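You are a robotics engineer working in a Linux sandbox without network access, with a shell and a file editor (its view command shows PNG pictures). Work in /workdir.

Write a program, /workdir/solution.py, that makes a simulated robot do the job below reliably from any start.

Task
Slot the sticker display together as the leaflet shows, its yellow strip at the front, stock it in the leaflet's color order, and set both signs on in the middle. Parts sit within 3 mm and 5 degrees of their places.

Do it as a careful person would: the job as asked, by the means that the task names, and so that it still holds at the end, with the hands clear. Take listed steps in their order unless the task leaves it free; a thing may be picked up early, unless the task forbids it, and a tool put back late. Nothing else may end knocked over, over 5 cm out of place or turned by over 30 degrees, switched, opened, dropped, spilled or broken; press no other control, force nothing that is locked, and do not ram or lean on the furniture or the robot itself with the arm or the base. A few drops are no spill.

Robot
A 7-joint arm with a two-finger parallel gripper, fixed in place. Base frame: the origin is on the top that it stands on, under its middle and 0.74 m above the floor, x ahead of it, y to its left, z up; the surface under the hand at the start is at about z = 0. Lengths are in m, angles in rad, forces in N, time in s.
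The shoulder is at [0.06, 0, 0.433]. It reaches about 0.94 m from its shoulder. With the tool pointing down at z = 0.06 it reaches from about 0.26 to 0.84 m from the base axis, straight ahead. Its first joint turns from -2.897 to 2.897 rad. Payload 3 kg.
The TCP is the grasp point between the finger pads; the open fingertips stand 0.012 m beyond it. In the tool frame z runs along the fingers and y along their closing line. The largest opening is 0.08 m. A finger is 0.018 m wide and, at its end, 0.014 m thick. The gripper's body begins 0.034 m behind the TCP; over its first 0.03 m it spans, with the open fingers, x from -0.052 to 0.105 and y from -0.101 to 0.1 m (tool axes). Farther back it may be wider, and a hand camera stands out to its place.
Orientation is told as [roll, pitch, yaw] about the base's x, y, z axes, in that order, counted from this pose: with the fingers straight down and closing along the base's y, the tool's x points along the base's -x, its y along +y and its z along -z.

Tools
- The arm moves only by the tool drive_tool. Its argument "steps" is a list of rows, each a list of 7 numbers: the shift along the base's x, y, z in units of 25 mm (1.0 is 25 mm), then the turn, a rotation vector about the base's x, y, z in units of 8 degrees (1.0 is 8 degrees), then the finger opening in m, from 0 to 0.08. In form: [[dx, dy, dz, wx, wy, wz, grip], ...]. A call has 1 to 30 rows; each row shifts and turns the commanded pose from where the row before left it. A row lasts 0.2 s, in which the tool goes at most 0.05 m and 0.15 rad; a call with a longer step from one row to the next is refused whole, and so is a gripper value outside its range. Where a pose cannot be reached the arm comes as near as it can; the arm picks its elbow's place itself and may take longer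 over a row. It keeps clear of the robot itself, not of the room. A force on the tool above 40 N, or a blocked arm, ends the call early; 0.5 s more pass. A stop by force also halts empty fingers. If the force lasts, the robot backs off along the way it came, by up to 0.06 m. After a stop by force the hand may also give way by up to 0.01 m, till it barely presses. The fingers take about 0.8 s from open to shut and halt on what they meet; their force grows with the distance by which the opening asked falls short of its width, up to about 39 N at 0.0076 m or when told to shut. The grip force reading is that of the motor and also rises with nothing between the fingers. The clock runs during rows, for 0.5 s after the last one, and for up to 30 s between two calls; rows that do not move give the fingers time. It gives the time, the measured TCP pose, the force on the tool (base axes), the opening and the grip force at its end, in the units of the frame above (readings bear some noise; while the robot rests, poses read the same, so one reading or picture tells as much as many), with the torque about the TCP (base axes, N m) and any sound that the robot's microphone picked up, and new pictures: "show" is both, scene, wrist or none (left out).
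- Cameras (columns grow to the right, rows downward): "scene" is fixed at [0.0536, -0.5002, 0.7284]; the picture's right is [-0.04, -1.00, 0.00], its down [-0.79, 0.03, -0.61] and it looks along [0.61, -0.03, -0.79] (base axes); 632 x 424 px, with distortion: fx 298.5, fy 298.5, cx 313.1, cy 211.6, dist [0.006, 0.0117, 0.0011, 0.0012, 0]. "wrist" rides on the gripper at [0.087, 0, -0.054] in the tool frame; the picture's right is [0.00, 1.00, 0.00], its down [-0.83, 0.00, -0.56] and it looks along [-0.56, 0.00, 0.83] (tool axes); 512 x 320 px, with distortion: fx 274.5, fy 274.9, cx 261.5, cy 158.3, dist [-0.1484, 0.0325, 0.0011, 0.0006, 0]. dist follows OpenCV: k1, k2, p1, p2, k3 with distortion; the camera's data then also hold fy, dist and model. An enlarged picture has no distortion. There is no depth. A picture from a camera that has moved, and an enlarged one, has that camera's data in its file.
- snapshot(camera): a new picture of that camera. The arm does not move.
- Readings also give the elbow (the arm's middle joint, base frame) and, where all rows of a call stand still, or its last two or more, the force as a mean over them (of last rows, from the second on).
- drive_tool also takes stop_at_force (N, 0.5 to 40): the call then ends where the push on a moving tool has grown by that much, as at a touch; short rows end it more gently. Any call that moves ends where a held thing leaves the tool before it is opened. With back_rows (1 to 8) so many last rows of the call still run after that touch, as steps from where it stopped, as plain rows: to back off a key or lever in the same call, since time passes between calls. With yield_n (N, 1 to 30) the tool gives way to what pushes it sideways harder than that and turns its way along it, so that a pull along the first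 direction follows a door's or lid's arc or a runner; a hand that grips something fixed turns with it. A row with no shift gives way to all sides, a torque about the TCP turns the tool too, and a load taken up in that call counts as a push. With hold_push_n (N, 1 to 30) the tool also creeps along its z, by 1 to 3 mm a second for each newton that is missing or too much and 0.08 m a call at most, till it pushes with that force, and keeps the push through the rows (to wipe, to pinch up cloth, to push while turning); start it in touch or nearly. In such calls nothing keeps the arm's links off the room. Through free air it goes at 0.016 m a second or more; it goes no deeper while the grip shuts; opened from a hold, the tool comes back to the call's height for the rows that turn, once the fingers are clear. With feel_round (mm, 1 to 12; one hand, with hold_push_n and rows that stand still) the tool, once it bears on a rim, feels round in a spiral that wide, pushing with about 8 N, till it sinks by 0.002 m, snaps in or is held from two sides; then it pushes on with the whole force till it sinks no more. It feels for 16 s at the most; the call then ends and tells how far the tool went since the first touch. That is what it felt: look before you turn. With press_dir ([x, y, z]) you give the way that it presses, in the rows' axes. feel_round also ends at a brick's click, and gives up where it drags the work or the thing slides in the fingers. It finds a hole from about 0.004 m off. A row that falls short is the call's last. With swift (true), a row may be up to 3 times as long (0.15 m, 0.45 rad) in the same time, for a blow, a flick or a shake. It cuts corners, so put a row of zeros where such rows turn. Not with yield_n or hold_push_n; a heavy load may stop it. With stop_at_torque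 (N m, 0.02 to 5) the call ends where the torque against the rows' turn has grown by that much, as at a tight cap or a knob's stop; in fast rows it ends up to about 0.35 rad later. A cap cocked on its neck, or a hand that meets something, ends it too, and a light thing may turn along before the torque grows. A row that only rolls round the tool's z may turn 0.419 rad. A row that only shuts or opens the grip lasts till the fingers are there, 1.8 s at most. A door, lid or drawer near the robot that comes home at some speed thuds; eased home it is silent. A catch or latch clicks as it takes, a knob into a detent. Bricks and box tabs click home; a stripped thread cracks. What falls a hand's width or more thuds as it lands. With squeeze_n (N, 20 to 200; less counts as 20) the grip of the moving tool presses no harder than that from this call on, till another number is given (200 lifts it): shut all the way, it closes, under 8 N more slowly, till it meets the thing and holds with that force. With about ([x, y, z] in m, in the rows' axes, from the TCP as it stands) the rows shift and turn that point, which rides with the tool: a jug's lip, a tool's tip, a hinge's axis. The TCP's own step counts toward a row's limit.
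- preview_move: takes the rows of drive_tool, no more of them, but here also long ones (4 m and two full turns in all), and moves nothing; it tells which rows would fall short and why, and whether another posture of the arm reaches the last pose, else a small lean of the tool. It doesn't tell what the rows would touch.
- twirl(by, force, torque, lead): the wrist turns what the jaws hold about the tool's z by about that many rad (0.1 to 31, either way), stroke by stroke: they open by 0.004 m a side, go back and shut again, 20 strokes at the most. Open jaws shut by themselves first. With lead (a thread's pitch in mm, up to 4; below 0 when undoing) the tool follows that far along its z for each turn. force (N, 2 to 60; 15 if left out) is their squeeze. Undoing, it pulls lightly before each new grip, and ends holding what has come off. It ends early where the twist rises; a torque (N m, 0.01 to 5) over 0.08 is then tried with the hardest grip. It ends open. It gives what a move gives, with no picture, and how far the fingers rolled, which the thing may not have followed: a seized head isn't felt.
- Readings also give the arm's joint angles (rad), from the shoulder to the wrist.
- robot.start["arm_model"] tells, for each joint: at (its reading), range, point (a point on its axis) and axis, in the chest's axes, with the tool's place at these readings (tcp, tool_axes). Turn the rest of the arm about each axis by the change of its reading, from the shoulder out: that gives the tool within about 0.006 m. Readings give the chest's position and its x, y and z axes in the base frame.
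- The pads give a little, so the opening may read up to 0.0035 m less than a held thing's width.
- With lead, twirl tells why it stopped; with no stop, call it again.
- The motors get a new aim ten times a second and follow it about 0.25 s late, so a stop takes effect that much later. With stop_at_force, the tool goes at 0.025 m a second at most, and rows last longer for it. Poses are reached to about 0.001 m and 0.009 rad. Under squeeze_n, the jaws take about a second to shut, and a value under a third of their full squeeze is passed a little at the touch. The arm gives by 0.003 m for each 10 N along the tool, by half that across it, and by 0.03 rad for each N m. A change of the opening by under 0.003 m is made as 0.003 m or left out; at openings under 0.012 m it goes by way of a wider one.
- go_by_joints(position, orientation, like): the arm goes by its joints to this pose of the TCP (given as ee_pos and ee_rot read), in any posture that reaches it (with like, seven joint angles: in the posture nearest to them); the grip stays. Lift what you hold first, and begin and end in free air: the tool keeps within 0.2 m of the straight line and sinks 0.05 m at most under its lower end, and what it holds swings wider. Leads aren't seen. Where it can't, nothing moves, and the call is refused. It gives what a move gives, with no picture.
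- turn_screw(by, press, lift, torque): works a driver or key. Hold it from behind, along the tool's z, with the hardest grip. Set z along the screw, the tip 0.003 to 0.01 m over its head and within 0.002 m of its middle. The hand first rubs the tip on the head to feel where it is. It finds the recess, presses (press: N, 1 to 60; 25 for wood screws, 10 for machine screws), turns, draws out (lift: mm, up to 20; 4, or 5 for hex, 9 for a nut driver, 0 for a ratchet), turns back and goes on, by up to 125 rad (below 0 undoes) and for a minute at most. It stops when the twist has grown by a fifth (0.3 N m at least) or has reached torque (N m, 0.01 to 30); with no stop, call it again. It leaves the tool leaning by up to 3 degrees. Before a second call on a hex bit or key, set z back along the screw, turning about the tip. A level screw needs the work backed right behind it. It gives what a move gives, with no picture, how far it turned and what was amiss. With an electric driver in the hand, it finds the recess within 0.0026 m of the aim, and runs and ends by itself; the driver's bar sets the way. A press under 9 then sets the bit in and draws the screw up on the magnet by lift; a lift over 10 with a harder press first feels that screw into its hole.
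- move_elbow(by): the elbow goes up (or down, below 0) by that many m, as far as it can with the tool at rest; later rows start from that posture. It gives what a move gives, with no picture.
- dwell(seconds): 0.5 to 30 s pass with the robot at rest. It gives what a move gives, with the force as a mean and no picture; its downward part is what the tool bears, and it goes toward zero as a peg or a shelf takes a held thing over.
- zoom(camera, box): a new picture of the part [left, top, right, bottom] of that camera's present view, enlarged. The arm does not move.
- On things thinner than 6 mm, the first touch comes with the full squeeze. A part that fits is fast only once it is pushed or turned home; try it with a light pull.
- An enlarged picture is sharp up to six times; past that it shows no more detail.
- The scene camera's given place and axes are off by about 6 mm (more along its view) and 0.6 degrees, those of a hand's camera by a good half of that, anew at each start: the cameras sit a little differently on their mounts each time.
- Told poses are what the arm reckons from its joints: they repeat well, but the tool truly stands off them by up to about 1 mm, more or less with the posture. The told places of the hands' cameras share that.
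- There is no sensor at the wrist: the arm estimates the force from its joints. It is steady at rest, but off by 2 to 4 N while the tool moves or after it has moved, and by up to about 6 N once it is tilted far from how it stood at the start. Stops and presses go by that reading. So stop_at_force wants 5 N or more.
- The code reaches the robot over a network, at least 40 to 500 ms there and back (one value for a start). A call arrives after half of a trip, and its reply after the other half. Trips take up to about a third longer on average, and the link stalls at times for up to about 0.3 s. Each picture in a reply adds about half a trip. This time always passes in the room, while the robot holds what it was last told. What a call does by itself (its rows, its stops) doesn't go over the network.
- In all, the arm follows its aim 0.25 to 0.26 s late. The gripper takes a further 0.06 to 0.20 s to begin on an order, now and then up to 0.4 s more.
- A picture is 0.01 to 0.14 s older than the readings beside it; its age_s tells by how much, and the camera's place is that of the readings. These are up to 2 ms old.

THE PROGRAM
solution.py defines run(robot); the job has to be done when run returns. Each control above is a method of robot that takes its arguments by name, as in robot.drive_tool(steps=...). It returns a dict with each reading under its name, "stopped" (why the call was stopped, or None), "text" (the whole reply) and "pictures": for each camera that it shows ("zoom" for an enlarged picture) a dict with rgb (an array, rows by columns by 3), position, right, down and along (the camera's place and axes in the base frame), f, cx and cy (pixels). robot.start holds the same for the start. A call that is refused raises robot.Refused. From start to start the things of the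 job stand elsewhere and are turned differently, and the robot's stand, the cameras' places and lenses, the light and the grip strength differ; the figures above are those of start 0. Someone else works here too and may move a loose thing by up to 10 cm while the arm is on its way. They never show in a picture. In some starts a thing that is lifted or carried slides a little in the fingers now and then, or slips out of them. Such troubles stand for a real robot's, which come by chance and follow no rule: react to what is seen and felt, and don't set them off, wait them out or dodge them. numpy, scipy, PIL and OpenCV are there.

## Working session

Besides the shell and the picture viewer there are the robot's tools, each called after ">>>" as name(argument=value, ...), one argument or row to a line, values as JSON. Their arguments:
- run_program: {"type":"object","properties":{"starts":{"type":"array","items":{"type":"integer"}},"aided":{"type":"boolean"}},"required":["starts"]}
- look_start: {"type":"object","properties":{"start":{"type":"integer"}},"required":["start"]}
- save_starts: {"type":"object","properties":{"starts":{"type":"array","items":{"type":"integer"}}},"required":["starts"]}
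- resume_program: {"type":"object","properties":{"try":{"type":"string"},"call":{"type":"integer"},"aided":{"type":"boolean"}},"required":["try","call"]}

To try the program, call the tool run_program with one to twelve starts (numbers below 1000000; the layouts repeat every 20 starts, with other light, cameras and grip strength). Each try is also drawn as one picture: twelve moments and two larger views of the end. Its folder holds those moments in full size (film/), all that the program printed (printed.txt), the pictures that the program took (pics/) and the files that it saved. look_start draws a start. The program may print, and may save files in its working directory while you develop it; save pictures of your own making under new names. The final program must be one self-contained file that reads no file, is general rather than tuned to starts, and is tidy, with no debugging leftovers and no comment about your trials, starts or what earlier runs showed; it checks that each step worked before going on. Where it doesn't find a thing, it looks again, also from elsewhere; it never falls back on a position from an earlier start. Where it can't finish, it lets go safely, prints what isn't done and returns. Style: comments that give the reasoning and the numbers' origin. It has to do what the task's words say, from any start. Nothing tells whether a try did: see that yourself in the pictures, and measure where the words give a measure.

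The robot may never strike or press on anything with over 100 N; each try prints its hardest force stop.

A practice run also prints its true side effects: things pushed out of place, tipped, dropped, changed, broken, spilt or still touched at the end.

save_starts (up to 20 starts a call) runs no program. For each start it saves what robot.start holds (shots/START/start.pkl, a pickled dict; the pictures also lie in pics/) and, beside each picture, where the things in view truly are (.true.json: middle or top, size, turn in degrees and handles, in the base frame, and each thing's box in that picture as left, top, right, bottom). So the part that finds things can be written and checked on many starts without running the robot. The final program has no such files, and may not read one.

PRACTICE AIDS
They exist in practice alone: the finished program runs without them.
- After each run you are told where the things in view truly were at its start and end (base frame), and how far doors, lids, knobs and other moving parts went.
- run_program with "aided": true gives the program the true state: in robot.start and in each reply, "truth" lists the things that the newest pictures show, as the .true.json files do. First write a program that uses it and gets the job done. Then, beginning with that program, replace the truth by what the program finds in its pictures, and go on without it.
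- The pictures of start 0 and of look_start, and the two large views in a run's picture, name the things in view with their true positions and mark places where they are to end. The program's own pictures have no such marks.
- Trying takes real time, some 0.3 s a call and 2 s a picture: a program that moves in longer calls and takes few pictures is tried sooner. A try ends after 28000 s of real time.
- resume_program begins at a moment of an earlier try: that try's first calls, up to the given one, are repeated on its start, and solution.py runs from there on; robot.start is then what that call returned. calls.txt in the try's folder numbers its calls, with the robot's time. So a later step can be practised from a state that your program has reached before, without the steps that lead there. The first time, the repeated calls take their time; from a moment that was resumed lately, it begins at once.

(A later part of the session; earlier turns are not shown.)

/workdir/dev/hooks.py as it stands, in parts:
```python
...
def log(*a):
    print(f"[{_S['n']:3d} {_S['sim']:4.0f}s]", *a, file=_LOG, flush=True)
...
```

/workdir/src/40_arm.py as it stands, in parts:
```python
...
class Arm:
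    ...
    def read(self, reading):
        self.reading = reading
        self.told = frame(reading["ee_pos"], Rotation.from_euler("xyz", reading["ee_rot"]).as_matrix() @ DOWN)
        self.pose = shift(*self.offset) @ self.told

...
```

```bash
cd /workdir; cat src/30_vision.py
```

```text
# ----------------------------------------------------------------------------
# Seeing: colours give a thing's rough pose, its edges the exact one
# ----------------------------------------------------------------------------

# Each colour from deep shade to full light, as a camera of average gain shows it.
PALETTE = {
    "mat": ((26, 42, 61), (40, 57, 78), (62, 79, 103), (88, 108, 137)),
    "wood": ((47, 35, 6), (72, 57, 27), (121, 97, 61), (199, 163, 115)),
    "white": ((68, 66, 56), (89, 88, 78), (132, 130, 121), (205, 202, 190)),
    "mint": ((20, 48, 32), (38, 69, 55), (73, 102, 84), (122, 162, 142)),
    "amber": ((74, 52, 2), (115, 88, 8), (137, 105, 16), (180, 137, 30)),
    "red": ((46, 1, 1), (84, 5, 3), (127, 21, 14), (190, 43, 38)),
    "orange": ((79, 41, 6), (115, 63, 13), (165, 91, 25), (232, 127, 44)),
    "yellow": ((84, 71, 4), (120, 101, 10), (165, 142, 24), (229, 193, 42)),
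    "green": ((2, 42, 5), (6, 67, 17), (27, 99, 33), (57, 140, 66)),
    "teal": ((1, 44, 42), (2, 66, 66), (11, 100, 96), (28, 144, 138)),
    "blue": ((1, 16, 46), (2, 31, 74), (14, 54, 116), (43, 89, 170)),
    "purple": ((22, 2, 44), (43, 7, 68), (70, 30, 100), (110, 63, 151)),
    "pink": ((76, 23, 48), (106, 48, 74), (158, 88, 112), (233, 136, 169)),
    "brown": ((27, 9, 1), (46, 23, 3), (76, 40, 14), (108, 67, 39)),
}
# What may pass for each, in shade or with a sheen on it.
LOOK_ALIKES = {"orange": "brown", "brown": "orange", "yellow": "amber", "amber": "yellow"}


def tint(rgb):
    """Two numbers for the hue and its strength, and the logarithm of the brightness."""
    r, g, b = np.moveaxis(np.asarray(rgb, np.float32) + 8, -1, 0)    # the offset calms grain in the dark
    total = r + g + b
    return np.stack([r - b, (2 * g - r - b) / 3 ** 0.5], -1) / total[..., None], np.log(total / 3)


def colour_misfit(rgb, shades, gain):
    """Squared distance from a colour of the palette, in units of its spread over light and shade."""
    hue, light = tint(rgb / gain)
    hues, lights = tint(shades)
    expected = np.stack([np.interp(light, lights, h) for h in hues.T], -1)
    strength, way, miss = np.linalg.norm(expected, axis=-1), unit(expected), hue - expected
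    grain = 0.9 / np.exp(light) / np.sqrt(gain.mean())
    along, across = (miss * way).sum(-1), miss[..., 0] * way[..., 1] - miss[..., 1] * way[..., 0]
    beyond = np.maximum(0, np.maximum(lights[0] - light, light - lights[-1]) - 0.12)
    return ((along / (0.02 + 0.1 * strength + grain)) ** 2 + (across / (0.008 + 0.035 * strength + grain)) ** 2
            + (beyond / 0.12) ** 2)


@functools.cache
def likeness_tables(gain):
    """How well each colour fits, beside the best one (0 to 1), for 64 levels of red, green and blue.
    The levels go by the square root, so they are finer in the dark."""
    rgb, gain, misfits = (np.indices((64, 64, 64), np.float32).reshape(3, -1).T + 0.5) ** 2 / 16, np.float32(gain), {}
    for colour, stages in PALETTE.items():
        shades = np.concatenate([np.linspace(*pair, 4) for pair in itertools.pairwise(stages)])
        # A bright camera may cut off the strongest channel.
        misfits[colour] = np.minimum(*(colour_misfit(rgb, np.minimum(shades, top), gain) for top in (255 / gain, 255)))
    best = np.minimum(np.min(list(misfits.values()), axis=0), 12)
    return {colour: (1 / (1 + np.exp(np.minimum(misfit - best - 3, 30)))).astype(np.float32)
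            for colour, misfit in misfits.items()}


class Thing:
    def __init__(self, name, shape, pose=None):
        self.name, self.shape, self.pose = name, shape, pose

    @property
    def middle(self):
        return apply(self.pose, self.shape.middle)

    @property
    def bottom(self):
        return apply(self.pose, self.shape.vertices)[:, 2].min()

    @property
    def top(self):
        return apply(self.pose, self.shape.corners)[:, 2].max()

    def hit(self, eye, rays):
        """How far each ray from the eye goes till it enters the thing (infinity if it doesn't)."""
        eye, rays = apply(inverse(self.pose), eye), rays @ self.pose[:3, :3]

        def entry(planes, rays):
            # Shrunk a little, so that a solid does not hide its own edges.
            height, fall = planes[:, :3] @ eye + planes[:, 3] + 0.15 * MM, -planes[:, :3] @ rays.T + 1e-12
            cut = height[:, None] / fall
            first, last = np.where(fall > 0, cut, 0).max(0), np.where(fall < 0, cut, np.inf).min(0)
            return np.where(first < last, first, np.inf)

        low, high = self.shape.bounds[0]
        depth = entry(np.c_[np.r_[np.eye(3), -np.eye(3)], np.r_[-high, low]], rays)
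        near = np.isfinite(depth)
        if near.any():
            depth[near] = np.min([entry(planes, rays[near]) for planes in self.shape.solids], axis=0)
        return depth


class Camera:
    """What is learnt about a camera: how it sits off its told pose, and the gain of its red, green and blue."""

    def __init__(self):
        self.error = np.zeros(6)
        self.gain = np.ones(3)


class View:
    """An enlarged (so undistorted) picture."""

    def __init__(self, picture, camera, hand=None):
        self.camera, self.hand = camera, hand
        self.rgb = picture["rgb"].astype(np.float32)
        self.told = frame(picture["position"], Rotation.from_matrix(
            np.transpose([picture[key] for key in ("right", "down", "along")])).as_matrix())
        self.f, self.centre = picture["f"], np.array([picture["cx"], picture["cy"]])
        self.size = np.array(self.rgb.shape[1::-1])
        r, g, b = np.moveaxis((4 * np.sqrt(cv2.GaussianBlur(self.rgb, (0, 0), 0.6))).astype(np.int32), -1, 0)
        self.levels = (r * 64 + g) * 64 + b
        self.shadows = {}

    @property
    def pose(self):
        return self.told @ twist(self.camera.error)

    def likeness(self, colour):
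        return likeness_tables(tuple(self.camera.gain))[colour][self.levels]

    def bluest(self):
        """The pixels of the largest blue patch. That is the mat, whatever the camera's gain."""
        blue = -cv2.blur(tint(self.rgb)[0][..., 0], (5, 5))
        _, patches = cv2.connectedComponents((blue > max(0.01, 0.35 * np.quantile(blue, 0.98))).astype(np.uint8))
        return patches == 1 + np.bincount(patches.ravel(), minlength=2)[1:].argmax()

    def project(self, points):
        q = apply(inverse(self.pose), points)
        return q[..., :2] / np.maximum(q[..., 2:], 1e-3) * self.f + self.centre

    def shows(self, pixels, border=0):
        return ((pixels >= border) & (pixels <= self.size - 1 - border)).all(-1)

    def rays(self, pixels):
        return unit(np.c_[(pixels - self.centre) / self.f, np.ones(len(pixels))]) @ self.pose[:3, :3].T

    def on_level(self, pixels, z):
        """Where these pixels' rays come down to a height."""
        eye, rays = self.pose[:3, 3], self.rays(pixels)
        return eye + rays * ((z - eye[2]) / np.minimum(rays[:, 2], -1e-3))[:, None]

    def shadow(self, thing):
        """The distance to a thing at every other pixel, kept for as long as it stays put."""
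        relative = inverse(self.pose) @ thing.pose
        if thing not in self.shadows or not np.array_equal(self.shadows[thing][0], relative):
            depth = np.full(self.size[::-1] // 2, np.inf, np.float32)
            outline = self.project(apply(thing.pose, thing.shape.corners)) / 2
            if apply(relative, thing.shape.corners)[:, 2].min() < 0:    # it reaches behind the camera
                outline = np.array([(0, 0), self.size])
            x0, y0, x1, y1 = np.clip([outline.min(0), outline.max(0) + 1], 0, self.size // 2).astype(int).ravel()
            y, x = np.mgrid[y0:y1, x0:x1].reshape(2, -1)
            depth[y, x] = thing.hit(self.pose[:3, 3], self.rays(2 * np.c_[x, y] + 0.5))
            self.shadows[thing] = relative, depth
        return self.shadows[thing][1]


class Evidence:
    """What one view says for and against a shape at any pose, given the things known already."""

    def __init__(self, view, shape, others):
        self.view, self.shape = view, shape
        depth = np.full(view.size[::-1] // 2, 9.0, np.float32)
        taken, alike = np.zeros(depth.shape, np.uint8), [shape.colour, LOOK_ALIKES.get(shape.colour, shape.colour)]
        for other in others + ([view.hand] if view.hand else []):
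            depth = np.minimum(depth, view.shadow(other))
            if other.shape.colour in alike:
                taken |= np.isfinite(view.shadow(other))
            elif set(alike) & set(other.shape.colours):     # only its print, such as the base's yellow strip
                pixels = view.project(apply(other.pose, other.shape.specks[np.isin(other.shape.paints, alike), 0]))
                cv2.fillConvexPoly(taken, cv2.convexHull(np.round(pixels / 2).astype(np.int32)), 1)
        size, spread = tuple(view.size), np.ones((3, 3), np.uint8)
        self.depth = cv2.resize(cv2.erode(depth, spread), size, interpolation=cv2.INTER_NEAREST)
        taken = cv2.resize(cv2.dilate(taken, spread), size, interpolation=cv2.INTER_NEAREST) > 0
        self.votes = np.array([2 * view.likeness(colour) - 1 for colour in shape.colours])
        # Colour that a known thing accounts for speaks neither for this one nor against it.
        self.votes[0][taken] = np.minimum(self.votes[0][taken], 0)

    def weigh(self, poses, count=160):
        """For each pose, in m^2: the votes' sum, the area that is seen, the area that faces the camera,
        and the area that is seen but says nothing."""
        view, probes = self.view, self.shape.probes
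        relative = (inverse(view.pose) @ poses).astype(np.float32)
        eyes = -np.einsum("nij,ni->nj", relative[:, :3, :3], relative[:, :3, 3])
        # A few probes stand in for all, drawn by how much of the picture they take up.
        share = np.cumsum(probes.cover(eyes[::1 + len(eyes) // 8]).mean(0) + 0.02 * probes.area)
        pick = np.searchsorted(share, (np.arange(count) + 0.5) / count * share[-1])
        area = probes.cover(eyes, pick) * (share[-1] / count / np.diff(share, prepend=0)[pick])
        x, y, z = (relative[:, :3, :3] @ probes.place[pick].T + relative[:, :3, 3:]).transpose(1, 0, 2)
        z = np.maximum(z, 1e-3)
        u, v = x / z * view.f + view.centre[0] + 0.5, y / z * view.f + view.centre[1] + 0.5
        shown = (u >= 0) & (u < view.size[0]) & (v >= 0) & (v < view.size[1])
        pixel = (v * shown).astype(np.int32) * view.size[0] + (u * shown).astype(np.int32)
        seen = area * (shown & (self.depth.take(pixel) > np.sqrt(x * x + y * y + z * z) - 3 * MM))
        votes = self.votes.take(pixel + probes.paint[pick] * self.depth.size) * probes.sign[pick]
        return np.array([(seen * votes).sum(1), seen.sum(1), area.sum(1), (seen * (votes == 0)).sum(1)])


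def climb(evidence, poses, pivot, spread, rounds=12, tries=40):
    """Improves each pose by random steps, dropping the worst as it goes; returns the rest, best first.
    The spread is given along and about the pivot's axes."""
    rng = np.random.default_rng(0)
    for k in range(rounds):
        # Each step is of its own size and leaves some axes alone, or the weak axes would never settle.
        size = 0.88 ** k * 10 ** rng.uniform(-0.7, 0.2, (len(poses), tries, 1))
        steps = rng.normal(size=(len(poses), tries, 6)) * spread * size * (rng.random((len(poses), tries, 6)) < 0.45)
        steps[:, 0] = 0
        trials = (poses @ pivot)[:, None] @ twist(steps) @ inverse(pivot)
        votes = sum(e.weigh(trials.reshape(-1, 4, 4))[0] for e in evidence).reshape(len(poses), tries)
        order = np.argsort(-votes.max(1))[:max(1, len(poses) * 4 // 5)]
        poses = trials[order, votes.argmax(1)[order]]
    return poses


def edge_offsets(view, thing, others, reach):
    """Looks across the thing's visible edges for the picture's own. Returns the edge points (base frame),
    the pixels by which each would move per metre, and the offsets found (nan where there is no edge)."""
    C = view.pose
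    points, ways = apply(thing.pose, thing.shape.edges[:, 0]), thing.shape.edges[:, 1:] @ thing.pose[:3, :3].T
    rays = unit(points - C[:3, 3])
    facing = -np.einsum("nkj,nj->nk", ways[:, 1:3], rays)
    keep = np.nonzero(view.shows(view.project(points), 4) & (facing.max(1) > 0.08)
                      & (abs((ways[:, 0] * rays).sum(1)) < 0.97))[0]
    for other in {thing, view.hand, *others} - {None}:
        keep = keep[other.hit(C[:3, 3], rays[keep]) > np.linalg.norm(points[keep] - C[:3, 3], axis=1)]
    if not len(keep):
        return np.zeros((0, 3)), np.zeros((0, 3)), np.zeros(0)
    points, ways, facing = points[keep], ways[keep], facing[keep]

    q, pixels = apply(inverse(C), points), view.project(points)
    motion = (C[:3, :2].T - q[:, :2, None] / q[:, 2:, None] * C[:3, 2]) * (view.f / q[:, 2:, None])
    along = unit(np.einsum("nij,nj->ni", motion, ways[:, 0]))
    across = along[:, ::-1] * [-1, 1]
    across *= np.where(np.einsum("ni,nij,nj->n", across, motion, ways[:, 1] + ways[:, 2]) < 0, -1, 1)[:, None]
    slope = np.einsum("ni,nij->nj", across, motion)     # on the outline it points outward

    def profile(image, offsets, aside=0):
        spots = (pixels + aside * along)[:, None] + offsets[:, None] * across[:, None]
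        return cv2.remap(image, spots.astype(np.float32), None, cv2.INTER_LINEAR, borderMode=cv2.BORDER_REPLICATE)

    offsets = np.arange(-reach - 1.5, reach + 1.6, 0.5)
    rgb = sum(profile(view.rgb, offsets, aside) for aside in (-2, -1, 0, 1, 2)) / (5 * view.camera.gain)
    change = rgb[:, 4:] + rgb[:, 3:-1] - rgb[:, 1:-3] - rgb[:, :-4]
    strength, offsets = np.linalg.norm(change, axis=2), offsets[3:-3]
    strength[(slope * ways[:, 3]).sum(1)[:, None] * change.sum(2) < 0] = 0
    before, peak, after = strength[:, :-2], strength[:, 1:-1], strength[:, 2:]
    merit = (peak > before) * (peak >= after) * (peak > 14) * np.sqrt(peak) * np.exp(-(offsets / reach) ** 2)
    # On the outline, the thing's colour lies inside and seldom outside; a fold has it on both sides.
    own = view.likeness(thing.shape.colour)
    inside, outside = profile(own, offsets - 2), profile(own, offsets + 2)
    merit *= 0.2 + np.where((facing.min(1) < 0.08)[:, None], inside * (1 - 0.7 * outside), np.maximum(inside, outside))
    best = np.arange(len(points)), merit.argmax(1)
    found = offsets[best[1]] + 0.25 * (after - before)[best] / np.maximum(2 * peak - before - after, 1e-6)[best]
    return points, slope, np.where(merit[best] > 0, found, np.nan)


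def fit(group, views, others, pivot, spread, reaches=(4, 3, 2, 2), loose_camera=None, fingers=False):
    """Moves a group of things as one, till their edges lie on those in the views.

    The spread says how far it may be off, along and about the axes of the pivot (a frame in the base
    frame). With loose_camera (a spread, too) the camera's error is fitted along. Returns the share
    of the edge points that lie on an edge, and that share among the edges across the axis where it is least:
    a long thing that is off lengthwise still has most of its edges right.
    """
    camera = views[0].camera
    poses, error = [thing.pose for thing in group], camera.error
    scale = np.r_[spread, np.zeros(6) if loose_camera is None else loose_camera] + 1e-9
    state = np.zeros(12)
    for reach in reaches:
        here, rows, misses = pivot @ twist(state[:6] * scale[:6]), [], []
        for view in views:
            for thing in group + ([view.hand] if fingers else []):
                points, slope, offsets = edge_offsets(view, thing, [t for t in group + others if t is not thing], reach)
                rows.append(np.hstack([sign * part @ T[:3, :3] for sign, T in ((thing in group, here), (-1, view.pose))
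                                       for part in (slope, np.cross(points - T[:3, 3], slope))]) * scale)
                misses.append(offsets)
        J, miss = np.concatenate(rows), np.concatenate(misses)
        across, found = unit(J[:, :3] / scale[:3]) ** 2, np.isfinite(miss)
        J, miss = J[found], miss[found]
        step = np.zeros(12)
        for _ in range(6):
            # Neighbouring points err together, so each counts as if it were off by 2 pixels.
            weight = 0.25 / (1 + ((miss - J @ step) / max(0.4, reach / 5)) ** 2)
            stiffness = J.T @ (J * weight[:, None]) + np.eye(12)
            step = np.linalg.solve(stiffness, J.T @ (weight * miss) - state)
        state += step
        found[found] = abs(miss - J @ step) < 0.8
        move = pivot @ twist(state[:6] * scale[:6]) @ inverse(pivot)
        for thing, pose in zip(group, poses):
            thing.pose = move @ pose
        if loose_camera is not None:
            camera.error = error + state[6:] * scale[6:]
    return found.sum() / max(len(found), 20), (found @ across / np.maximum(across.sum(0), 1)).min()


def agreement(thing, views, others):
    """How well the colours bear out a thing's pose (-1 to 1), and how many times over it is seen.
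    Where it stands before something of its own colour, that counts half."""
    sums = np.array([Evidence(view, thing.shape, others).weigh(thing.pose[None], 400)[:, 0] for view in views])
    return (sums[:, 0] + 0.5 * sums[:, 3]).sum() / max(sums[:, 1].sum(), 1e-9), (sums[:, 1] / sums[:, 2]).sum()


def merit_by_view(thing, pose, views, others):
    """A pose's merit in close views. Each may shift it by the millimetre that the arm errs from pose to pose."""
    merits = []
    for view in views:
        trial = Thing(thing.name, thing.shape, pose)
        share, _ = fit([trial], [view], others, frame(trial.middle), [0.0005] * 3 + [0.002] * 3, (4, 2, 2))
        match, seen = agreement(trial, [view], others)
        merits.append(np.array([share + match, 1]) * (seen + 1e-6))
    return np.divide(*sum(merits))


Trial = collections.namedtuple("Trial", "score merit pose")


def refine(thing, views, others, pivot, near, far, hints=()):
    """Brings a pose up to date, and returns its merit (agreement plus share of edges). The pivot is in the
    thing's frame. The pose should be right within the near spread. If the pictures leave a doubt, the hints (other
    poses) are tried, and colour leads the way over the far spread; but one view says little about depth, so
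    such a find has to be clearly better."""
    def tried(pose, spread, handicap):
        thing.pose = pose
        share, weakest = fit([thing], views, others, pose @ pivot, spread, (6, 4, 3, 2) if handicap else (5, 3, 2, 2))
        merit = agreement(thing, views, others)[0] + share
        return Trial(merit + weakest - handicap if merit > 1.1 or not handicap else 0, merit, thing.pose)

    before = thing.pose
    trials = [tried(before, near, 0)]
    if trials[0].score < 2.3:
        evidence = [Evidence(view, thing.shape, others) for view in views]
        starts = [*hints, climb(evidence, before[None], pivot, np.array(far), 16)[0]]
        trials += [tried(pose, np.maximum(near, 0.4 * np.array(far)), 0.45) for pose in starts]
    _, merit, thing.pose = max(trials, key=lambda trial: trial.score)
    return merit


def guesses(evidence, stance, floor, slack, count, tumbled):
    """Poses that lay some level edge of the shape along some bit of the outline of its colour."""
    rng, shape = np.random.default_rng(0), evidence[0].shape
    places, ways = apply(stance, shape.edges[:, 0]), shape.edges[:, 1] @ stance[:3, :3].T
    level = np.nonzero((abs(ways[:, 2]) < 0.01) & ~shape.edges[:, 4].any(1))[0]
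    outlines = []
    for e in evidence:
        patch = cv2.morphologyEx((e.votes[0] > 0.1).astype(np.uint8), cv2.MORPH_OPEN, np.ones((2, 2), np.uint8))
        lines = [c[:, 0] for c in cv2.findContours(patch, cv2.RETR_LIST, cv2.CHAIN_APPROX_NONE)[0] if len(c) > 24]
        chords = np.concatenate([np.c_[c, np.roll(c, 14, 0)] for c in lines] + [np.zeros((0, 4))]).reshape(-1, 2, 2)
        chords = chords[e.view.shows(chords, 2).all(1) & np.isfinite(floor(e.view.on_level(chords[:, 0], 0.03)))]
        outlines += [(e.view, chords)] if len(chords) else []
    poses = [np.zeros((0, 4, 4))]
    for view, chords in outlines:
        n = count // len(outlines)
        edge, chord = rng.choice(level, n), rng.choice(chords, n)
        underside = floor(view.on_level(chord[:, 0], 0.01 + places[edge, 2])) + rng.uniform(-slack, slack, n)
        a, b = (view.on_level(chord[:, k], np.nan_to_num(underside) + places[edge, 2]) for k in (0, 1))
        yaw = heading((b - a).T) - heading(ways[edge].T) + np.pi * rng.integers(2, size=n)
        turned = twist(np.outer(yaw, [0, 0, 0, 0, 0, 1]))
        if tumbled:     # two turns leave the edge on its line in the picture: about itself, and in the rays' plane
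            for axis in (b - a, np.cross(b - a, a - view.pose[:3, 3])):
                turned = twist(np.c_[np.zeros((n, 3)), unit(axis) * rng.uniform(-45, 45, (n, 1)) * DEG]) @ turned
        turned[:, :3, 3] = (a + b) / 2 - np.einsum("nij,nj->ni", turned[:, :3, :3], places[edge])
        poses.append(turned[abs(turned[:, 2, 3] - floor(turned[:, :3, 3])) <= slack] @ stance)
    return np.concatenate(poses)


def search(thing, views, others, stances, floor, slack=0.003, lean=0.0, tumbled=False):
    """Looks for a thing that rests in one of these stances: exactly, leaning by about so much round its x,
    or tumbled any way from there. floor(points) gives the height of its underside there, give or take the slack,
    and nan where it can't be. Returns (merit, pose) of the best find."""
    shape, finds = thing.shape, [(0.0, None)]
    evidence = [Evidence(view, shape, others) for view in views]
    for stance in stances if views else ():
        poses = guesses(evidence, stance, floor, slack, 9000 if tumbled else 3000, tumbled)
        votes = sum(e.weigh(poses, 64)[0] for e in evidence) if len(poses) else np.zeros(0)
        order = np.argsort(-votes)
        poses = poses[order[votes[order] > 0.5 * votes.max(initial=0)]]
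        x, y, z = np.ptp(apply(stance, shape.corners), axis=0)
        pivot = inverse(stance) @ shift(z=z / 2 * tumbled)
        tilts = 0.015 / np.maximum([y, x], z) if tumbled else np.array([lean, 0])
        rough = np.r_[0.003 + 0.05 * x, 0.003 + 0.05 * y, 0.005 if tumbled else 0.001, tilts, 0.008 / max(x, y)]
        fine = np.r_[0.003, 0.003, min(slack, 0.008), np.minimum(tilts, 0.05) + 0.004, 0.05]
        # Colour alone may favour a look-alike, so the three best places each get to show their edges.
        for _ in range(3):
            if not len(poses) or max(merit for merit, _ in finds) > 1.5:
                break
            offsets = apply(stance @ inverse(poses[0]), poses[:, :3, :3] @ shape.middle + poses[:, :3, 3])
            here = (abs(offsets[:, :2]) < 0.015 + 0.25 * np.array([x, y])).all(1)
            watching = [e for e in evidence if e.weigh(poses[:1], 32)[1].any()]
            if watching:
                pose = climb(watching, poses[here][:30 if tumbled else 10], pivot, rough, 20 if tumbled else 12)[0]
                trial = Thing(thing.name, shape, pose)
                share, _ = fit([trial], [e.view for e in watching], others, pose @ pivot, fine)
                sums = np.array([e.weigh(trial.pose[None], 400)[:, 0] for e in watching])
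                # It must be seen, rest on the floor, and not borrow the edges of a known thing of its shape.
                if ((sums[:, 1] / sums[:, 2]).sum() > 0.4 and abs(trial.bottom - floor(trial.middle)) < 2.3 * slack
                        and all(np.linalg.norm(other.middle - trial.middle) > 0.004 for other in others)):
                    finds.append((sums[:, 0].sum() / sums[:, 1].sum() + share, trial.pose))
            poses = poses[~here]
    return max(finds, key=lambda find: find[0])
```

```bash
cd /workdir; sed -n 95,277p src/10_geometry.py; sed -n 1,139p dev/hooks.py
```

```text
    return np.array(list(itertools.product(*zip(low, high))), float)


def distances_to_blocks(points, blocks):
    """From each point to the nearest block (low and high corner); zero if it lies inside."""
    outside = np.maximum(0, np.maximum(blocks[:, None, 0] - points, points - blocks[:, None, 1]))
    return np.sqrt((outside ** 2).sum(2).min(0))


def scatter(count, dimensions):
    """Evenly spread points in the unit square or cube (an additive recurrence: no grid, no clumps)."""
    root = 2.0
    for _ in range(20):
        root = (1 + root) ** (1 / (dimensions + 1))
    return (0.5 + np.outer(np.arange(count), root ** -np.arange(1, dimensions + 1.0))) % 1


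class Shape:
    """A rigid thing in its own frame, built in millimetres and kept in metres.

    It has four descriptions: points along its edges and coloured specks on its faces (both
    are matched with pictures), convex solids (they hide what is behind them) and points on
    its skin (for clearances).
    """

    def __init__(self, colour, speck_area=4.0):
        self.colour = colour
        self.speck_area = speck_area
        self.edge_step = 0.4 * speck_area ** 0.5
        # One row per edge point: place, direction, the normals of the two faces that meet
        # there, and the way to the brighter side where that is known.
        self.edges = np.zeros((0, 5, 3))
        self.specks = np.zeros((0, 2, 3))     # place and normal
        self.paints = np.zeros(0, "U8")       # each speck's colour
        self.solids = []
        self.skin = np.zeros((0, 3))
        self.vertices = np.zeros((0, 3))

    def edge(self, a, b, normal, other, bright=(0, 0, 0)):
        count = max(1, int(np.linalg.norm(b - a) / self.edge_step))
        rows = np.empty((count, 5, 3))
        rows[:, 0] = (a + np.outer((np.arange(count) + 0.5) / count, b - a)) * MM
        rows[:, 1:] = [unit(b - a), normal, other, bright]
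        self.edges = np.concatenate([self.edges, rows])

    @staticmethod
    def within(outline, normal, points):
        flat = np.delete(np.eye(3), np.argmax(abs(normal)), axis=1)
        polygon = (outline @ flat).astype(np.float32)
        return np.array([cv2.pointPolygonTest(polygon, tuple(p), False) >= 0 for p in points @ flat], bool)

    def face(self, outline, normal):
        outline = np.array(outline)
        u = unit(outline[1] - outline[0]) if len(outline) == 4 else np.eye(3)[np.argmin(abs(normal))]
        axes = np.array([u, np.cross(normal, u)])
        flat = (outline - outline[0]) @ axes.T
        size = np.ptp(flat, axis=0)
        points = outline[0] + (flat.min(0) + size * scatter(round(size.prod() / self.speck_area), 2)) @ axes
        points = points[self.within(outline, normal, points)]
        rows = np.stack([points * MM, np.tile(normal, (len(points), 1))], 1)
        self.specks = np.concatenate([self.specks, rows])
        self.paints = np.append(self.paints, [self.colour] * len(points))

    def solid(self, vertices):
        vertices, step = np.array(vertices, float), 2 * self.speck_area ** 0.5
        hull = ConvexHull(vertices)
        self.solids.append(np.unique(np.round(hull.equations, 6), axis=0) * [1, 1, 1, MM])
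        self.vertices = np.concatenate([self.vertices, vertices * MM])
        points = [self.skin / MM, vertices]
        for triangle in vertices[hull.simplices]:
            a, b, c = min(itertools.permutations(triangle), key=lambda t: np.linalg.norm(t[2] - t[1]))
            for s in np.linspace(0, 1, int(np.linalg.norm(b - a) / step) + 2):
                p, q = a + s * (b - a), a + s * (c - a)
                points.append(np.linspace(p, q, int(np.linalg.norm(q - p) / step) + 2))
        points = np.concatenate(points)
        _, first = np.unique(np.round(points / (0.7 * step)), axis=0, return_index=True)
        self.skin = np.concatenate([points[first], vertices]) * MM
        return self

    def prism(self, outline, low, high, axis):
        """Edges and faces of an anticlockwise outline drawn out along x (0), y (1) or z (2)."""
        u, v = np.delete(np.eye(3), axis, axis=0)
        w = np.eye(3)[axis]
        points = [a * u + b * v for a, b in outline]
        steps = [np.subtract(q, p) for p, q in zip(outline, outline[1:] + outline[:1])]
        normals = [unit(d[1] * u - d[0] * v) for d in steps]
        for i, p in enumerate(points):
            q = points[(i + 1) % len(points)]
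            self.face([p + low * w, q + low * w, q + high * w, p + high * w], normals[i])
            self.edge(p + low * w, q + low * w, normals[i], -w)
            self.edge(p + high * w, q + high * w, normals[i], w)
            if normals[i] @ normals[i - 1] < 0.9:
                self.edge(p + low * w, p + high * w, normals[i], normals[i - 1])
        self.face([p + low * w for p in points], -w)
        self.face([p + high * w for p in points], w)
        return self

    def block(self, low, high):
        (x0, y0, z0), (x1, y1, z1) = low, high
        return self.prism([(x0, y0), (x1, y0), (x1, y1), (x0, y1)], z0, z1, 2).solid(corners_of(low, high))

    def plate(self, lower, upper, thickness):
        """A sheet in the x-z plane between two profiles, both given from left to right."""
        self.prism(lower + upper[::-1], -thickness / 2, thickness / 2, 1)
        cuts = sorted({x for x, _ in lower + upper})
        for x0, x1 in zip(cuts, cuts[1:]):
            self.solid([(x, y, np.interp(x + nudge, *zip(*profile)))
                        for x, nudge in ((x0, 1e-6), (x1, -1e-6)) for profile in (lower, upper)
                        for y in (-thickness / 2, thickness / 2)])
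        return self

    def mark(self, outline, normal, colour, brightness=0):
        """Print or a hole on a face. No colour: any will do. Its rim counts as an edge where the
        inside is known to be brighter (1) or darker (-1) than the outside."""
        outline = np.array(outline, float)
        on = np.nonzero((self.specks[:, 1] @ normal > 0.9)
                        & (abs((self.specks[:, 0] / MM - outline[0]) @ normal) < 0.5))[0]
        self.paints[on[self.within(outline, normal, self.specks[on, 0] / MM)]] = colour
        for a, b in zip(outline, np.roll(outline, -1, axis=0)) if brightness else ():
            inward = np.cross(normal, unit(b - a))
            self.edge(a, b, normal, normal, brightness * inward * np.sign(inward @ (outline.mean(0) - a)))
        return self

    def colours(self):
        return [self.colour] + sorted(set(self.paints) - {self.colour, ""})

    def probes(self):
        return Probes(self)

    def corners(self):
        return corners_of(self.vertices.min(0), self.vertices.max(0))

    @property
    def bounds(self):
        """The one block that holds it."""
        return self.corners[None, [0, -1]]

    @property
    def size(self):
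        return np.ptp(self.vertices, axis=0)

    @property
    def middle(self):
        return self.corners.mean(0)


class Probes:
    """Places at which a picture is asked about a shape: the specks, which should show their
    colour, and a halo 2 mm outside the edges, which should not where an edge is the outline."""

    def __init__(self, shape):
        specks, paints = shape.specks[shape.paints != ""], shape.paints[shape.paints != ""]
        halo = shape.edges[:, 0] + 2 * MM * unit(shape.edges[:, 2] + shape.edges[:, 3])
        hull = ConvexHull(shape.vertices).equations
        outer = ((halo @ hull[:, :3].T + hull[:, 3]).max(1) > MM) & ~shape.edges[:, 4].any(1)
        self.place = np.r_[specks[:, 0], halo[outer]].astype(np.float32)
        self.normals = [np.r_[specks[:, 1], shape.edges[outer, k]].astype(np.float32) for k in (2, 3)]
        self.paint = np.r_[[shape.colours.index(paint) for paint in paints], [0] * outer.sum()]
        self.sign = np.r_[[1] * len(specks), [-1] * outer.sum()].astype(np.float32)
        # The halo counts as a band 3 mm wide.
        self.area = np.where(self.sign > 0, shape.speck_area, 3 * shape.edge_step).astype(np.float32) * MM ** 2

    def cover(self, eyes, pick=slice(None)):
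        """The area that each probe stands for, as seen from each eye."""
        place = self.place[pick]
        first, second = (eyes @ n[pick].T - (place * n[pick]).sum(1) for n in self.normals)
        distance = np.sqrt((eyes ** 2).sum(1)[:, None] - 2 * eyes @ place.T + (place ** 2).sum(1))
        return self.area[pick] * np.where(self.sign[pick] > 0, np.maximum(first, 0) / distance, first * second < 0)


def oblong(centre, length, width, u=EX, v=EY):
    return [np.array(centre) + i * length / 2 * u + j * width / 2 * v
            for i, j in ((-1, -1), (1, -1), (1, 1), (-1, 1))]


def circle(centre, radius, u=EX, v=EY, count=20):
    return [np.array(centre) + radius * (np.cos(a) * u + np.sin(a) * v)
            for a in np.arange(count) * 2 * np.pi / count]



# ---- dev hooks (not part of the final program)
import time as _time, pickle as _pickle, traceback as _tb, os as _os, json as _json
_CFG = _json.load(open('/workdir/dev/cfg.json'))
_CFG.update(_CFG.get('per', {}).get(_os.getcwd().split('start')[-1], {}))
_LOG = open("log.txt", "w"); _JOINTS = open("joints.txt", "w")
_S = dict(n=0, truth=[], job=None, t0=_time.time(), k=0, sim=0)
class _Stop(BaseException): pass
def log(*a):
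    print(f"[{_S['n']:3d} {_S['sim']:4.0f}s]", *a, file=_LOG, flush=True)
def _f(v, k=1000, d=1):
    return "(" + " ".join(f"{x*k:.{d}f}" for x in np.ravel(v)) + ")"
def _six(T):
    s = untwist(T); return _f(s[:3]) + _f(s[3:], 1 / DEG)
class _Robot:
    def __init__(self, r, start): self.r = r; self.start = start; self.Refused = r.Refused
    def __getattr__(self, name):
        fn = getattr(self.r, name)
        def call(**kw):
            if _time.time() - _S['t0'] > _CFG['real']: raise _Stop('watchdog')
            if _S['n'] - _S.get('n0', 0) >= _CFG.get('calls', 1e9): raise _Stop('calls')
            out = fn(**kw); _S['n'] += 1; _S['sim'] = out.get('time_s', _S['sim'])
            if out.get('truth'): _S['truth'] = out['truth']
            if name == 'drive_tool':
                _S['text'] = out['text']
                if out['stopped'] and 'stop_at_force' not in kw or out['stopped'] and 'force' not in str(out['stopped']) and 'touch' not in str(out['stopped']): log('STOPPED', out['stopped'], '|', out['text'][:300].replace('\n', ' '))
            for line in out.get('text', '').split('\n'):
                if 'sound' in line.lower() or 'heard' in line.lower(): log('SOUND', line)
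                if 'leant' in line or 'struck' in line or 'outside' in line: log('LEANT', line, out.get('joint angles'))
            if 'joint angles' in out: print(_S['n'], *out['joint angles'], file=_JOINTS, flush=True)
            return out
        return call
def _wrap(cls, name, after=None, before=None):
    fn = getattr(cls, name)
    def w(self, *a, **k):
        ctx = before(self, *a, **k) if before else None
        try: out = fn(self, *a, **k)
        except Trouble as e:
            if not getattr(e, 'logged', 0):
                log('TROUBLE in', name, ':', e); e.logged = 1
                if 'short' in str(e): log('   goal', _f(a[0][-1][:3, 3]) if name == 'move' else '', 'text', _S['text'].replace('\n', ' ')[:900])
            raise
        if after: after(self, ctx, out, *a, **k)
        return out
    setattr(cls, name, w)
def _state(self):
    return dict(gap=self.arm.gap, error=self.camera.error, gain=self.camera.gain, hand=self.arm.pose, reading={k: v for k, v in self.arm.reading.items() if k in ('ee_pos', 'ee_rot', 'finger_gap', 'time_s', 'joint angles')},
                things={t.name: t.pose for t in self.backdrop() + [self.mat] if t.name != 'holder'}, holders=[(t.shape.size[0], t.pose) for t in self.holders], owners={p.name: p.holder.pose for p in self.parts if p.holder in self.holders}, may_lie=[p.name for p in self.parts if p.may_lie], held_by=self.held_by and tuple(self.held_by), placed=[p.name for p in self.parts if p.placed],
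                held=self.held and self.held.name, bare=self.bare.votes.astype(np.float16), grasp=self.grasp, truth=_S['truth'], mount=self.mount, offset=self.arm.offset, held_gap=self.held_gap, taken_from=self.taken_from,
                sequence=[p.name for p in self.sequence], doubt=[p.name for p in self.parts if p.in_doubt], mishaps=self.mishaps, aim=self.arm.aim, last_seen={p.name: p.last_seen for p in self.parts}, grip=self.arm.grip, ceiling=self.unseen)
def _restore(job, d):
    job.by = {t.name: t for t in job.parts + [job.base, job.leaflet, job.mat, job.table, job.pedestal]}
    for name, pose in d['things'].items(): job.by[name].pose = pose
    job.holders = []
    if job.mat.pose is not None: job.level = job.mat.pose[2, 3]
    owners = d.get('owners') or {p.name: P for p, (l, P) in zip(sorted([p for p in job.parts if p.holder], key=lambda part: -len(part.shape.specks) * part.shape.speck_area), d['holders'])}
    for n, P in owners.items(): job.by[n].holder.pose = P; job.holders.append(job.by[n].holder)
    for n in d.get('may_lie', []): job.by[n].may_lie = True
    job.held_by = d.get('held_by') and Grasp(*d['held_by'])
    for name in d['placed']: job.by[name].placed = True
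    job.held = job.by[d['held']] if d['held'] else None; job.grasp = d['grasp']; job.held_gap = d.get('held_gap', d['gap']); job.taken_from = d.get('taken_from')
    job.camera.error, job.camera.gain, job.unseen = d['error'], d['gain'], d.get('ceiling', 0.135)
    job.mount, job.arm.offset, job.arm.grip = d.get('mount', job.mount), d.get('offset', np.zeros(3)), d.get('grip', OPEN)
    job.bare.votes = d['bare'].astype(float)
    if 'sequence' in d: job.sequence = [job.by[n] for n in d['sequence']]
    for i, p in enumerate(job.sequence[9:-1]): assign(p, i // 3, 2 - i % 3)
    for n in d.get('doubt', []): job.by[n].in_doubt = True
    job.mishaps = list(d.get('mishaps', []))
    for n, v in d.get('last_seen', {}).items(): job.by[n].last_seen = v
def _dump(self, view, name):
    _pickle.dump(dict(_state(self), rgb=view.rgb.astype(np.uint8), told=view.told, f=view.f, centre=view.centre), open(f"{name}{_S['n']:03d}.pkl", "wb"))
_wrap(Bench, 'snap', lambda self, ctx, view, *a, **k: _dump(self, view, 'view'))
def _true(self, part):
    key = {'side': 'side', 'rail': 'rail', 'box': part.name.split()[0]}.get(part.name.split()[1], part.name.split()[0])
    L = _S['truth'] if isinstance(_S['truth'], list) else _S['truth'].get('things', [])
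    L = [t for t in L if key in t['name'] and 'centre' in t]
    if not L or part.pose is None: return ''
    t = min(L, key=lambda t: np.linalg.norm(t['centre'] - part.middle))
    return ' TRUE-est ' + _f(self.base.pose[:3, :3].T @ (t['centre'] - part.middle), d=0) + ' tilt %s/%.0f' % (t.get('tilt'), np.arccos(np.clip(part.pose[2, 2], -1, 1)) / DEG) + ' yaw %.0f' % ((t['yaw'] - heading(part.pose[:3, 0]) / DEG + 45) % 90 - 45)
def _track(self, before, out, part, view, *a):
    if out is False or (out and (apart(before, part.pose)[0] > 0.003 or apart(before, part.pose)[1] > 0.05)):
        log('  track', part.name, out, 'merit %.2f' % _S.get('merit', 0), _six(inverse(before) @ part.pose), _true(self, part))
_wrap(Job, 'track', _track, lambda self, part, view, *a: part.pose)
_refine = refine
def refine(*a):
    _S['merit'] = _refine(*a); return _S['merit']
_fit = fit
def fit(*a, **k):
    out = _fit(*a, **k); _S['share'] = out[0]; return out
_wrap(Bench, 'seek', lambda self, c, out, part, *a, **k: _S.get('started') and log('  seek', part.name, out, out and _f(part.middle), _true(self, part)))
def _sd(self, before, out, view=None):
    d = apart(before, self.base.pose)
    if not out or _S['share'] < 0.8 or d[0] > 0.0007 or d[1] > 0.004: log('  display', out, 'share %.2f' % _S['share'], _six(inverse(before) @ self.base.pose))
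_wrap(Job, 'sight_display', _sd, lambda self, view=None: self.base.pose)
def _sh(self, before, out, view):
    log('  held merit %.2f' % out, _six(inverse(before) @ self.grasp), 'gap %.1f' % (self.arm.gap * 1000), _true(self, self.held))
    if _CFG.get('scene') and self.held:
        v = View(self.robot.start['pictures']['scene'], Camera()); u = v.project(self.held.middle)
        u = np.clip(u, (66, 44), (566, 380)); box = [int(x) for x in np.r_[u - (66, 44), u + (66, 44)]]
        _dump(self, View(self.robot.zoom(camera='scene', box=box)['pictures']['zoom'], Camera()), 'scene')
_wrap(Job, 'sight_held', _sh, lambda self, view: self.grasp)
def _lower(self, c, out, goal, *a):
    T = inverse(self.base.pose); r = self.arm.reading
    log('  lower h=%.1f' % (out * 1000), 'off', _f((T[:3, :3] @ (self.held.pose[:3, 3] - goal[:3, 3]))[:2]), 'F', _f(T[:3, :3] @ r['contact_force'], 1, 0), '' if r['stopped'] else 'free', 'LIMIT' if 'limit' in str(r['stopped']) else '')
_wrap(Job, 'lower', _lower)
def _take(self, c, out, part, grasp):
    log('  took', part.name, _f(grasp.tool[:3, 3], d=0), 'w %.0f open %.0f gap %.1f lean %.0f roll %.0f price %.2f' % (grasp.width * 1000, _S['carry'].opening * 1000, self.arm.gap * 1000, lean_of(self.arm.pose) / DEG, grasp.roll / DEG, _S['carry'].price), 'r %.2f' % np.linalg.norm(self.arm.pose[:2, 3]), c)
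def _pre(self, part):
    _S['started'] = 1; log(part.name.upper(), 'real %.0f cpu %.0f j3 %.1f' % (_time.time() - _S['t0'], _time.process_time(), self.arm.reading['joint angles'][2]))
    _pickle.dump(_state(self), open(f"state{_S['n']:03d}.pkl", "wb"))
    if _CFG.get('until', '-') in part.name: raise _Stop('until')
_wrap(Job, 'take', _take, lambda self, part, plan: _true(self, part))
_wrap(Job, 'advance', None, _pre)
_wrap(Job, 'approach', lambda self, c, out, w: (_S.update(carry=out), out is None and log('  already in place')))
_wrap(Job, 'set_down', lambda self, c, out, goal, *a: log('  parked at', _f(apply(inverse(self.base.pose), goal[:3, 3]), d=0), 'up', goal[2, :3].round(1)))
_wrap(Bench, 'lose', None, lambda self, part: log('  LOST', part.name))
_wrap(Arm, 'unwind', lambda self, c, out: log('  unwound', c, self.reading['joint angles']), lambda self: self.reading['joint angles'])
def _insp(self, c, out, part, views):
    m = frame(part.shape.middle); d = apart(self.nearest_place(part) @ m, part.pose @ m)
    log('  inspect', part.name, 'ok' if out else 'BAD', len(views), 'merit %.2f %.1f mm %.1f deg' % (_S['merit'], d[0] * 1000, d[1] / DEG), _f(apply(inverse(self.base.pose), part.pose[:3, 3]) - np.array(part.place) * MM), _true(self, part))
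_wrap(Job, 'inspect', _insp)
def _refit(self, before, out, part, view):
    if part is _S.get('taking'):
        log('  last look %.2f' % out, _six(inverse(before) @ part.pose), _true(self, part))
_wrap(Job, 'refit', _refit, lambda self, part, view: part.pose)
_wrap(Job, 'close_in', lambda *a: _S.update(taking=None), lambda self, part, plan: _S.update(taking=part))
_mbv = merit_by_view
def merit_by_view(*a):
    out = _mbv(*a); _S.setdefault('finds', []).append(round(float(out), 2)); return out
_wrap(Bench, 'judge', lambda self, c, out, part, *a: log('  STUDIED', part.name, out, _S['finds'], out and ('at ' + _f(apply(inverse(self.base.pose), part.middle), d=0) + ' up %s' % part.pose[2, :3].round(2)), _true(self, part)), lambda self, *a: _S.update(finds=[], merit=0))
_wrap(Job, 'recover', None, lambda self: (_S.update(taking=None), log('  RECOVER', self.held and self.held.name)))
_wrap(Job, 'review', None, lambda self: log('REVIEW'))
_wrap(Job, 'plan', lambda self, c, out, part, *a, **k: (_time.process_time() - c > 2 or not out) and log('  plan', part.name, 'cpu %.1f' % (_time.process_time() - c), out and out.part.name), lambda *a, **k: _time.process_time())
for _n in ('insert', 'hover', 'travel', 'move', 'find', 'make_sure_of'): _wrap(Job, _n)
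# drops on purpose: cfg "drops": {part name or "box": share of the carry}
_travel = Job.travel
def _dropping(self, goal):
    want = _CFG.get('drops', {}); key = self.held and next((k for k in want if k in self.held.name and _S.setdefault('dropped', []).count(k) < want[k] and self.held.name not in _S['dropped']), None)
    if key:
```

```bash
cd /workdir; grep -l "STUDIED .*\(rail\|panel\)" runs/0[2-4]*/log.txt | wc -l; cat > /tmp/tw.py <<'E'
exec(open('/workdir/dev/off.py').read().split("if __name__")[0])
import re
cases=[]
for d in sorted(glob.glob('/workdir/runs/0[2-4]*')):
    f=d+'/log.txt'
    if not os.path.exists(f): continue
    L=open(f).read().split('\n')
    for i,l in enumerate(L):
        m=re.match(r'\[ *(\d+).*STUDIED (\w+ (?:rail|panel)) True .* up (\[.*?\]).*tilt (\S+)/(\d+)',l)
        if m: cases.append((d.split('/')[-1],int(m[1]),m[2],m[3],m[4],m[5]))
print(len(cases))
for c in cases: print(c, [n for n in range(c[1]-7,c[1]+1) if os.path.exists(f'/workdir/runs/{c[0]}/view{n:03d}.pkl')])
pickle.dump(cases,open('/tmp/cases.pkl','wb'))
E
python3 /tmp/tw.py | cut -c1-140 | awk 'NR==1 || !/\[\]$/' | head -70
```

```text
33
95
('022_start75', 102, 'middle rail', '[-0.  0.  1.]', '0', '0') [96, 98, 102]
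('022_start75', 123, 'rear rail', '[-0.  0.  1.]', '0', '0') [116, 118, 120, 123]
('022_start75', 144, 'rear rail', '[-0.  1.  0.]', '90', '90') [138, 140, 144]
('023_start65', 139, 'rear rail', '[ 0. -0.  1.]', '0', '0') [133, 135, 139]
('023_start69', 141, 'middle rail', '[-0.  0.  1.]', '0', '0') [134, 136, 138, 141]
('023_start69', 162, 'rear rail', '[-0. -0.  1.]', '0', '0') [155, 157, 159, 162]
('024_start75', 161, 'rear rail', '[-0.  0.  1.]', '0', '0') [154, 158, 161]
('024_start80', 127, 'front rail', '[0. 0. 1.]', '0', '0') [121, 123, 127]
('024_start80', 149, 'front rail', '[-0.  1. -0.]', '90', '90') [142, 144, 146, 149]
('024_start80', 186, 'front rail', '[ 0.99  0.17 -0.  ]', '90', '90') [181, 183, 186]
('024_start80', 235, 'middle rail', '[-0.  0.  1.]', '0', '0') [229, 231, 235]
('024_start80', 256, 'rear rail', '[-0. -0.  1.]', '0', '0') [249, 251, 253, 256]
('024_start81', 130, 'rear rail', '[-0.07  0.    1.  ]', '4', '4') [123, 125, 127, 130]
('024_start82', 153, 'back panel', '[0. 1. 0.]', '90', '90') [147, 149, 153]
('024_start82', 194, 'back panel', '[ 0.99  0.15 -0.  ]', '90', '90') [188, 190, 194]
('024_start84', 162, 'front rail', '[ 0. -0.  1.]', '0', '0') [156, 158, 162]
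('024_start84', 219, 'front rail', '[0. 0. 1.]', '0', '0') [213, 215, 219]
('024_start84', 276, 'front rail', '[-0.  0.  1.]', '0', '0') [270, 272, 276]
('024_start84', 346, 'front rail', '[-0. -0.  1.]', '0', '0') [340, 342, 346]
('024_start87', 115, 'middle rail', '[ 0.  1. -0.]', '90', '90') [108, 110, 112, 115]
('024_start87', 124, 'middle rail', '[-0.  1. -0.]', '90', '90') [119, 121, 124]
('024_start87', 133, 'middle rail', '[-0.  1. -0.]', '90', '90') [128, 130, 133]
('024_start87', 142, 'middle rail', '[-0.  1. -0.]', '90', '90') [137, 139, 142]
('024_start87', 151, 'middle rail', '[-0.  1. -0.]', '90', '90') [146, 148, 151]
('024_start89', 122, 'middle rail', '[-0.  0.  1.]', '0', '0') [117, 119, 122]
('025_start87', 117, 'middle rail', '[ 0.05 -0.    1.  ]', '3', '3') [110, 112, 114, 117]
('025_start92', 335, 'back panel', '[ 0.54 -0.    0.84]', '33', '33') [330, 332, 335]
('025_start93', 216, 'rear rail', '[-0.  0.  1.]', '0', '0') [210, 212, 216]
('025_start94', 129, 'rear rail', '[-0.01 -0.05  1.  ]', '0', '3') [122, 124, 126, 129]
('025_start95', 149, 'back panel', '[ 0.   -0.82  0.57]', '55', '56') [142, 144, 146, 149]
('025_start95', 165, 'back panel', '[-0. -0.  1.]', '0', '0') [160, 162, 165]
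('025_start98', 109, 'front rail', '[ 0. -0.  1.]', '0', '0') [104, 106, 109]
('025_start98', 163, 'front rail', '[0. 0. 1.]', '0', '0') [158, 160, 163]
('025_start98', 200, 'middle rail', '[0.   0.29 0.96]', '17', '17') [193, 195, 197, 200]
('032_start103', 142, 'rear rail', '[-0.  0.  1.]', '0', '0') [135, 137, 139, 142]
('032_start105', 133, 'middle rail', '[ 0. -0.  1.]', '0', '0') [128, 130, 133]
('032_start105', 155, 'rear rail', '[0. 0. 1.]', '0', '0') [149, 151, 155]
('032_start110', 191, 'front rail', '[-0.    0.02  1.  ]', '0', '1') [184, 186, 188, 191]
('032_start111', 127, 'rear rail', '[0. 0. 1.]', '0', '0') [120, 122, 124, 127]
('032_start112', 126, 'rear rail', '[-0.  0.  1.]', '0', '0') [120, 122, 126]
('032_start112', 159, 'back panel', '[-0.   -1.    0.02]', '90', '89') [152, 154, 156, 159]
('032_start112', 179, 'back panel', '[-0.  1. -0.]', '90', '90') [172, 174, 176, 179]
('032_start112', 202, 'back panel', '[0.   1.   0.02]', '90', '89') [197, 199, 202]
('032_start112', 224, 'back panel', '[0.98 0.17 0.  ]', '90', '90') [219, 221, 224]
('036_start153', 108, 'front rail', '[ 0. -0.  1.]', '0', '0') [103, 105, 108]
('036_start153', 129, 'middle rail', '[ 0. -0.  1.]', '0', '0') [122, 124, 126, 129]
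('036_start153', 153, 'rear rail', '[ 0. -0.  1.]', '0', '0') [146, 148, 150, 153]
('038_start190', 139, 'rear rail', '[-0.  1. -0.]', '90', '90') [134, 136, 139]
('038_start190', 173, 'rear rail', '[-0.  1. -0.]', '90', '90') [166, 168, 170, 173]
('038_start190', 210, 'rear rail', '[-0.99  0.15 -0.  ]', '90', '90') [205, 207, 210]
('044_start185', 163, 'back panel', '[ 0. -0.  1.]', '0', '0') [156, 158, 160, 163]
('044_start185', 183, 'back panel', '[-0.   -0.87  0.49]', '60', '61') [176, 178, 180, 183]
('044_start185', 201, 'back panel', '[-0.   -0.87  0.49]', '60', '61') [196, 198, 201]
('044_start185', 220, 'back panel', '[ 0. -0.  1.]', '0', '0') [215, 217, 220]
('044_start186', 124, 'front rail', '[ 0. -0.  1.]', '0', '0') [118, 120, 124]
('044_start186', 145, 'middle rail', '[ 0. -0.  1.]', '0', '0') [138, 140, 142, 145]
('044_start186', 168, 'rear rail', '[0. 0. 1.]', '0', '0') [161, 163, 165, 168]
('049_start320', 121, 'front rail', '[ 0.    0.76 -0.65]', '131', '131') [116, 118, 121]
('049_start320', 140, 'front rail', '[0. 0. 1.]', '180', '0') [135, 137, 140]
('049_start320', 205, 'front rail', '[ 0. -0. -1.]', '180', '180') [199, 201, 205]
('049_start320', 228, 'front rail', '[-0. -0.  1.]', '180', '0') [223, 225, 228]
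('049_start320', 283, 'front rail', '[-0. -0. -1.]', '180', '180') [277, 279, 283]
('049_start320', 306, 'front rail', '[ 0. -0.  1.]', '180', '0') [300, 302, 306]
('049_start320', 362, 'front rail', '[ 0.  0. -1.]', '180', '180') [356, 358, 362]
('049_start320', 386, 'front rail', '[ 0. -0.  1.]', '180', '0') [380, 382, 386]
('049_start320', 445, 'front rail', '[-0.  0. -1.]', '180', '180') [440, 442, 445]
('049_start322', 106, 'front rail', '[ 0.    0.66 -0.75]', '139', '139') [99, 101, 103, 106]
('049_start322', 126, 'front rail', '[-0.  0.  1.]', '180', '0') [119, 121, 123, 126]
('049_start322', 194, 'front rail', '[ 0. -0. -1.]', '180', '180') [188, 190, 194]
```

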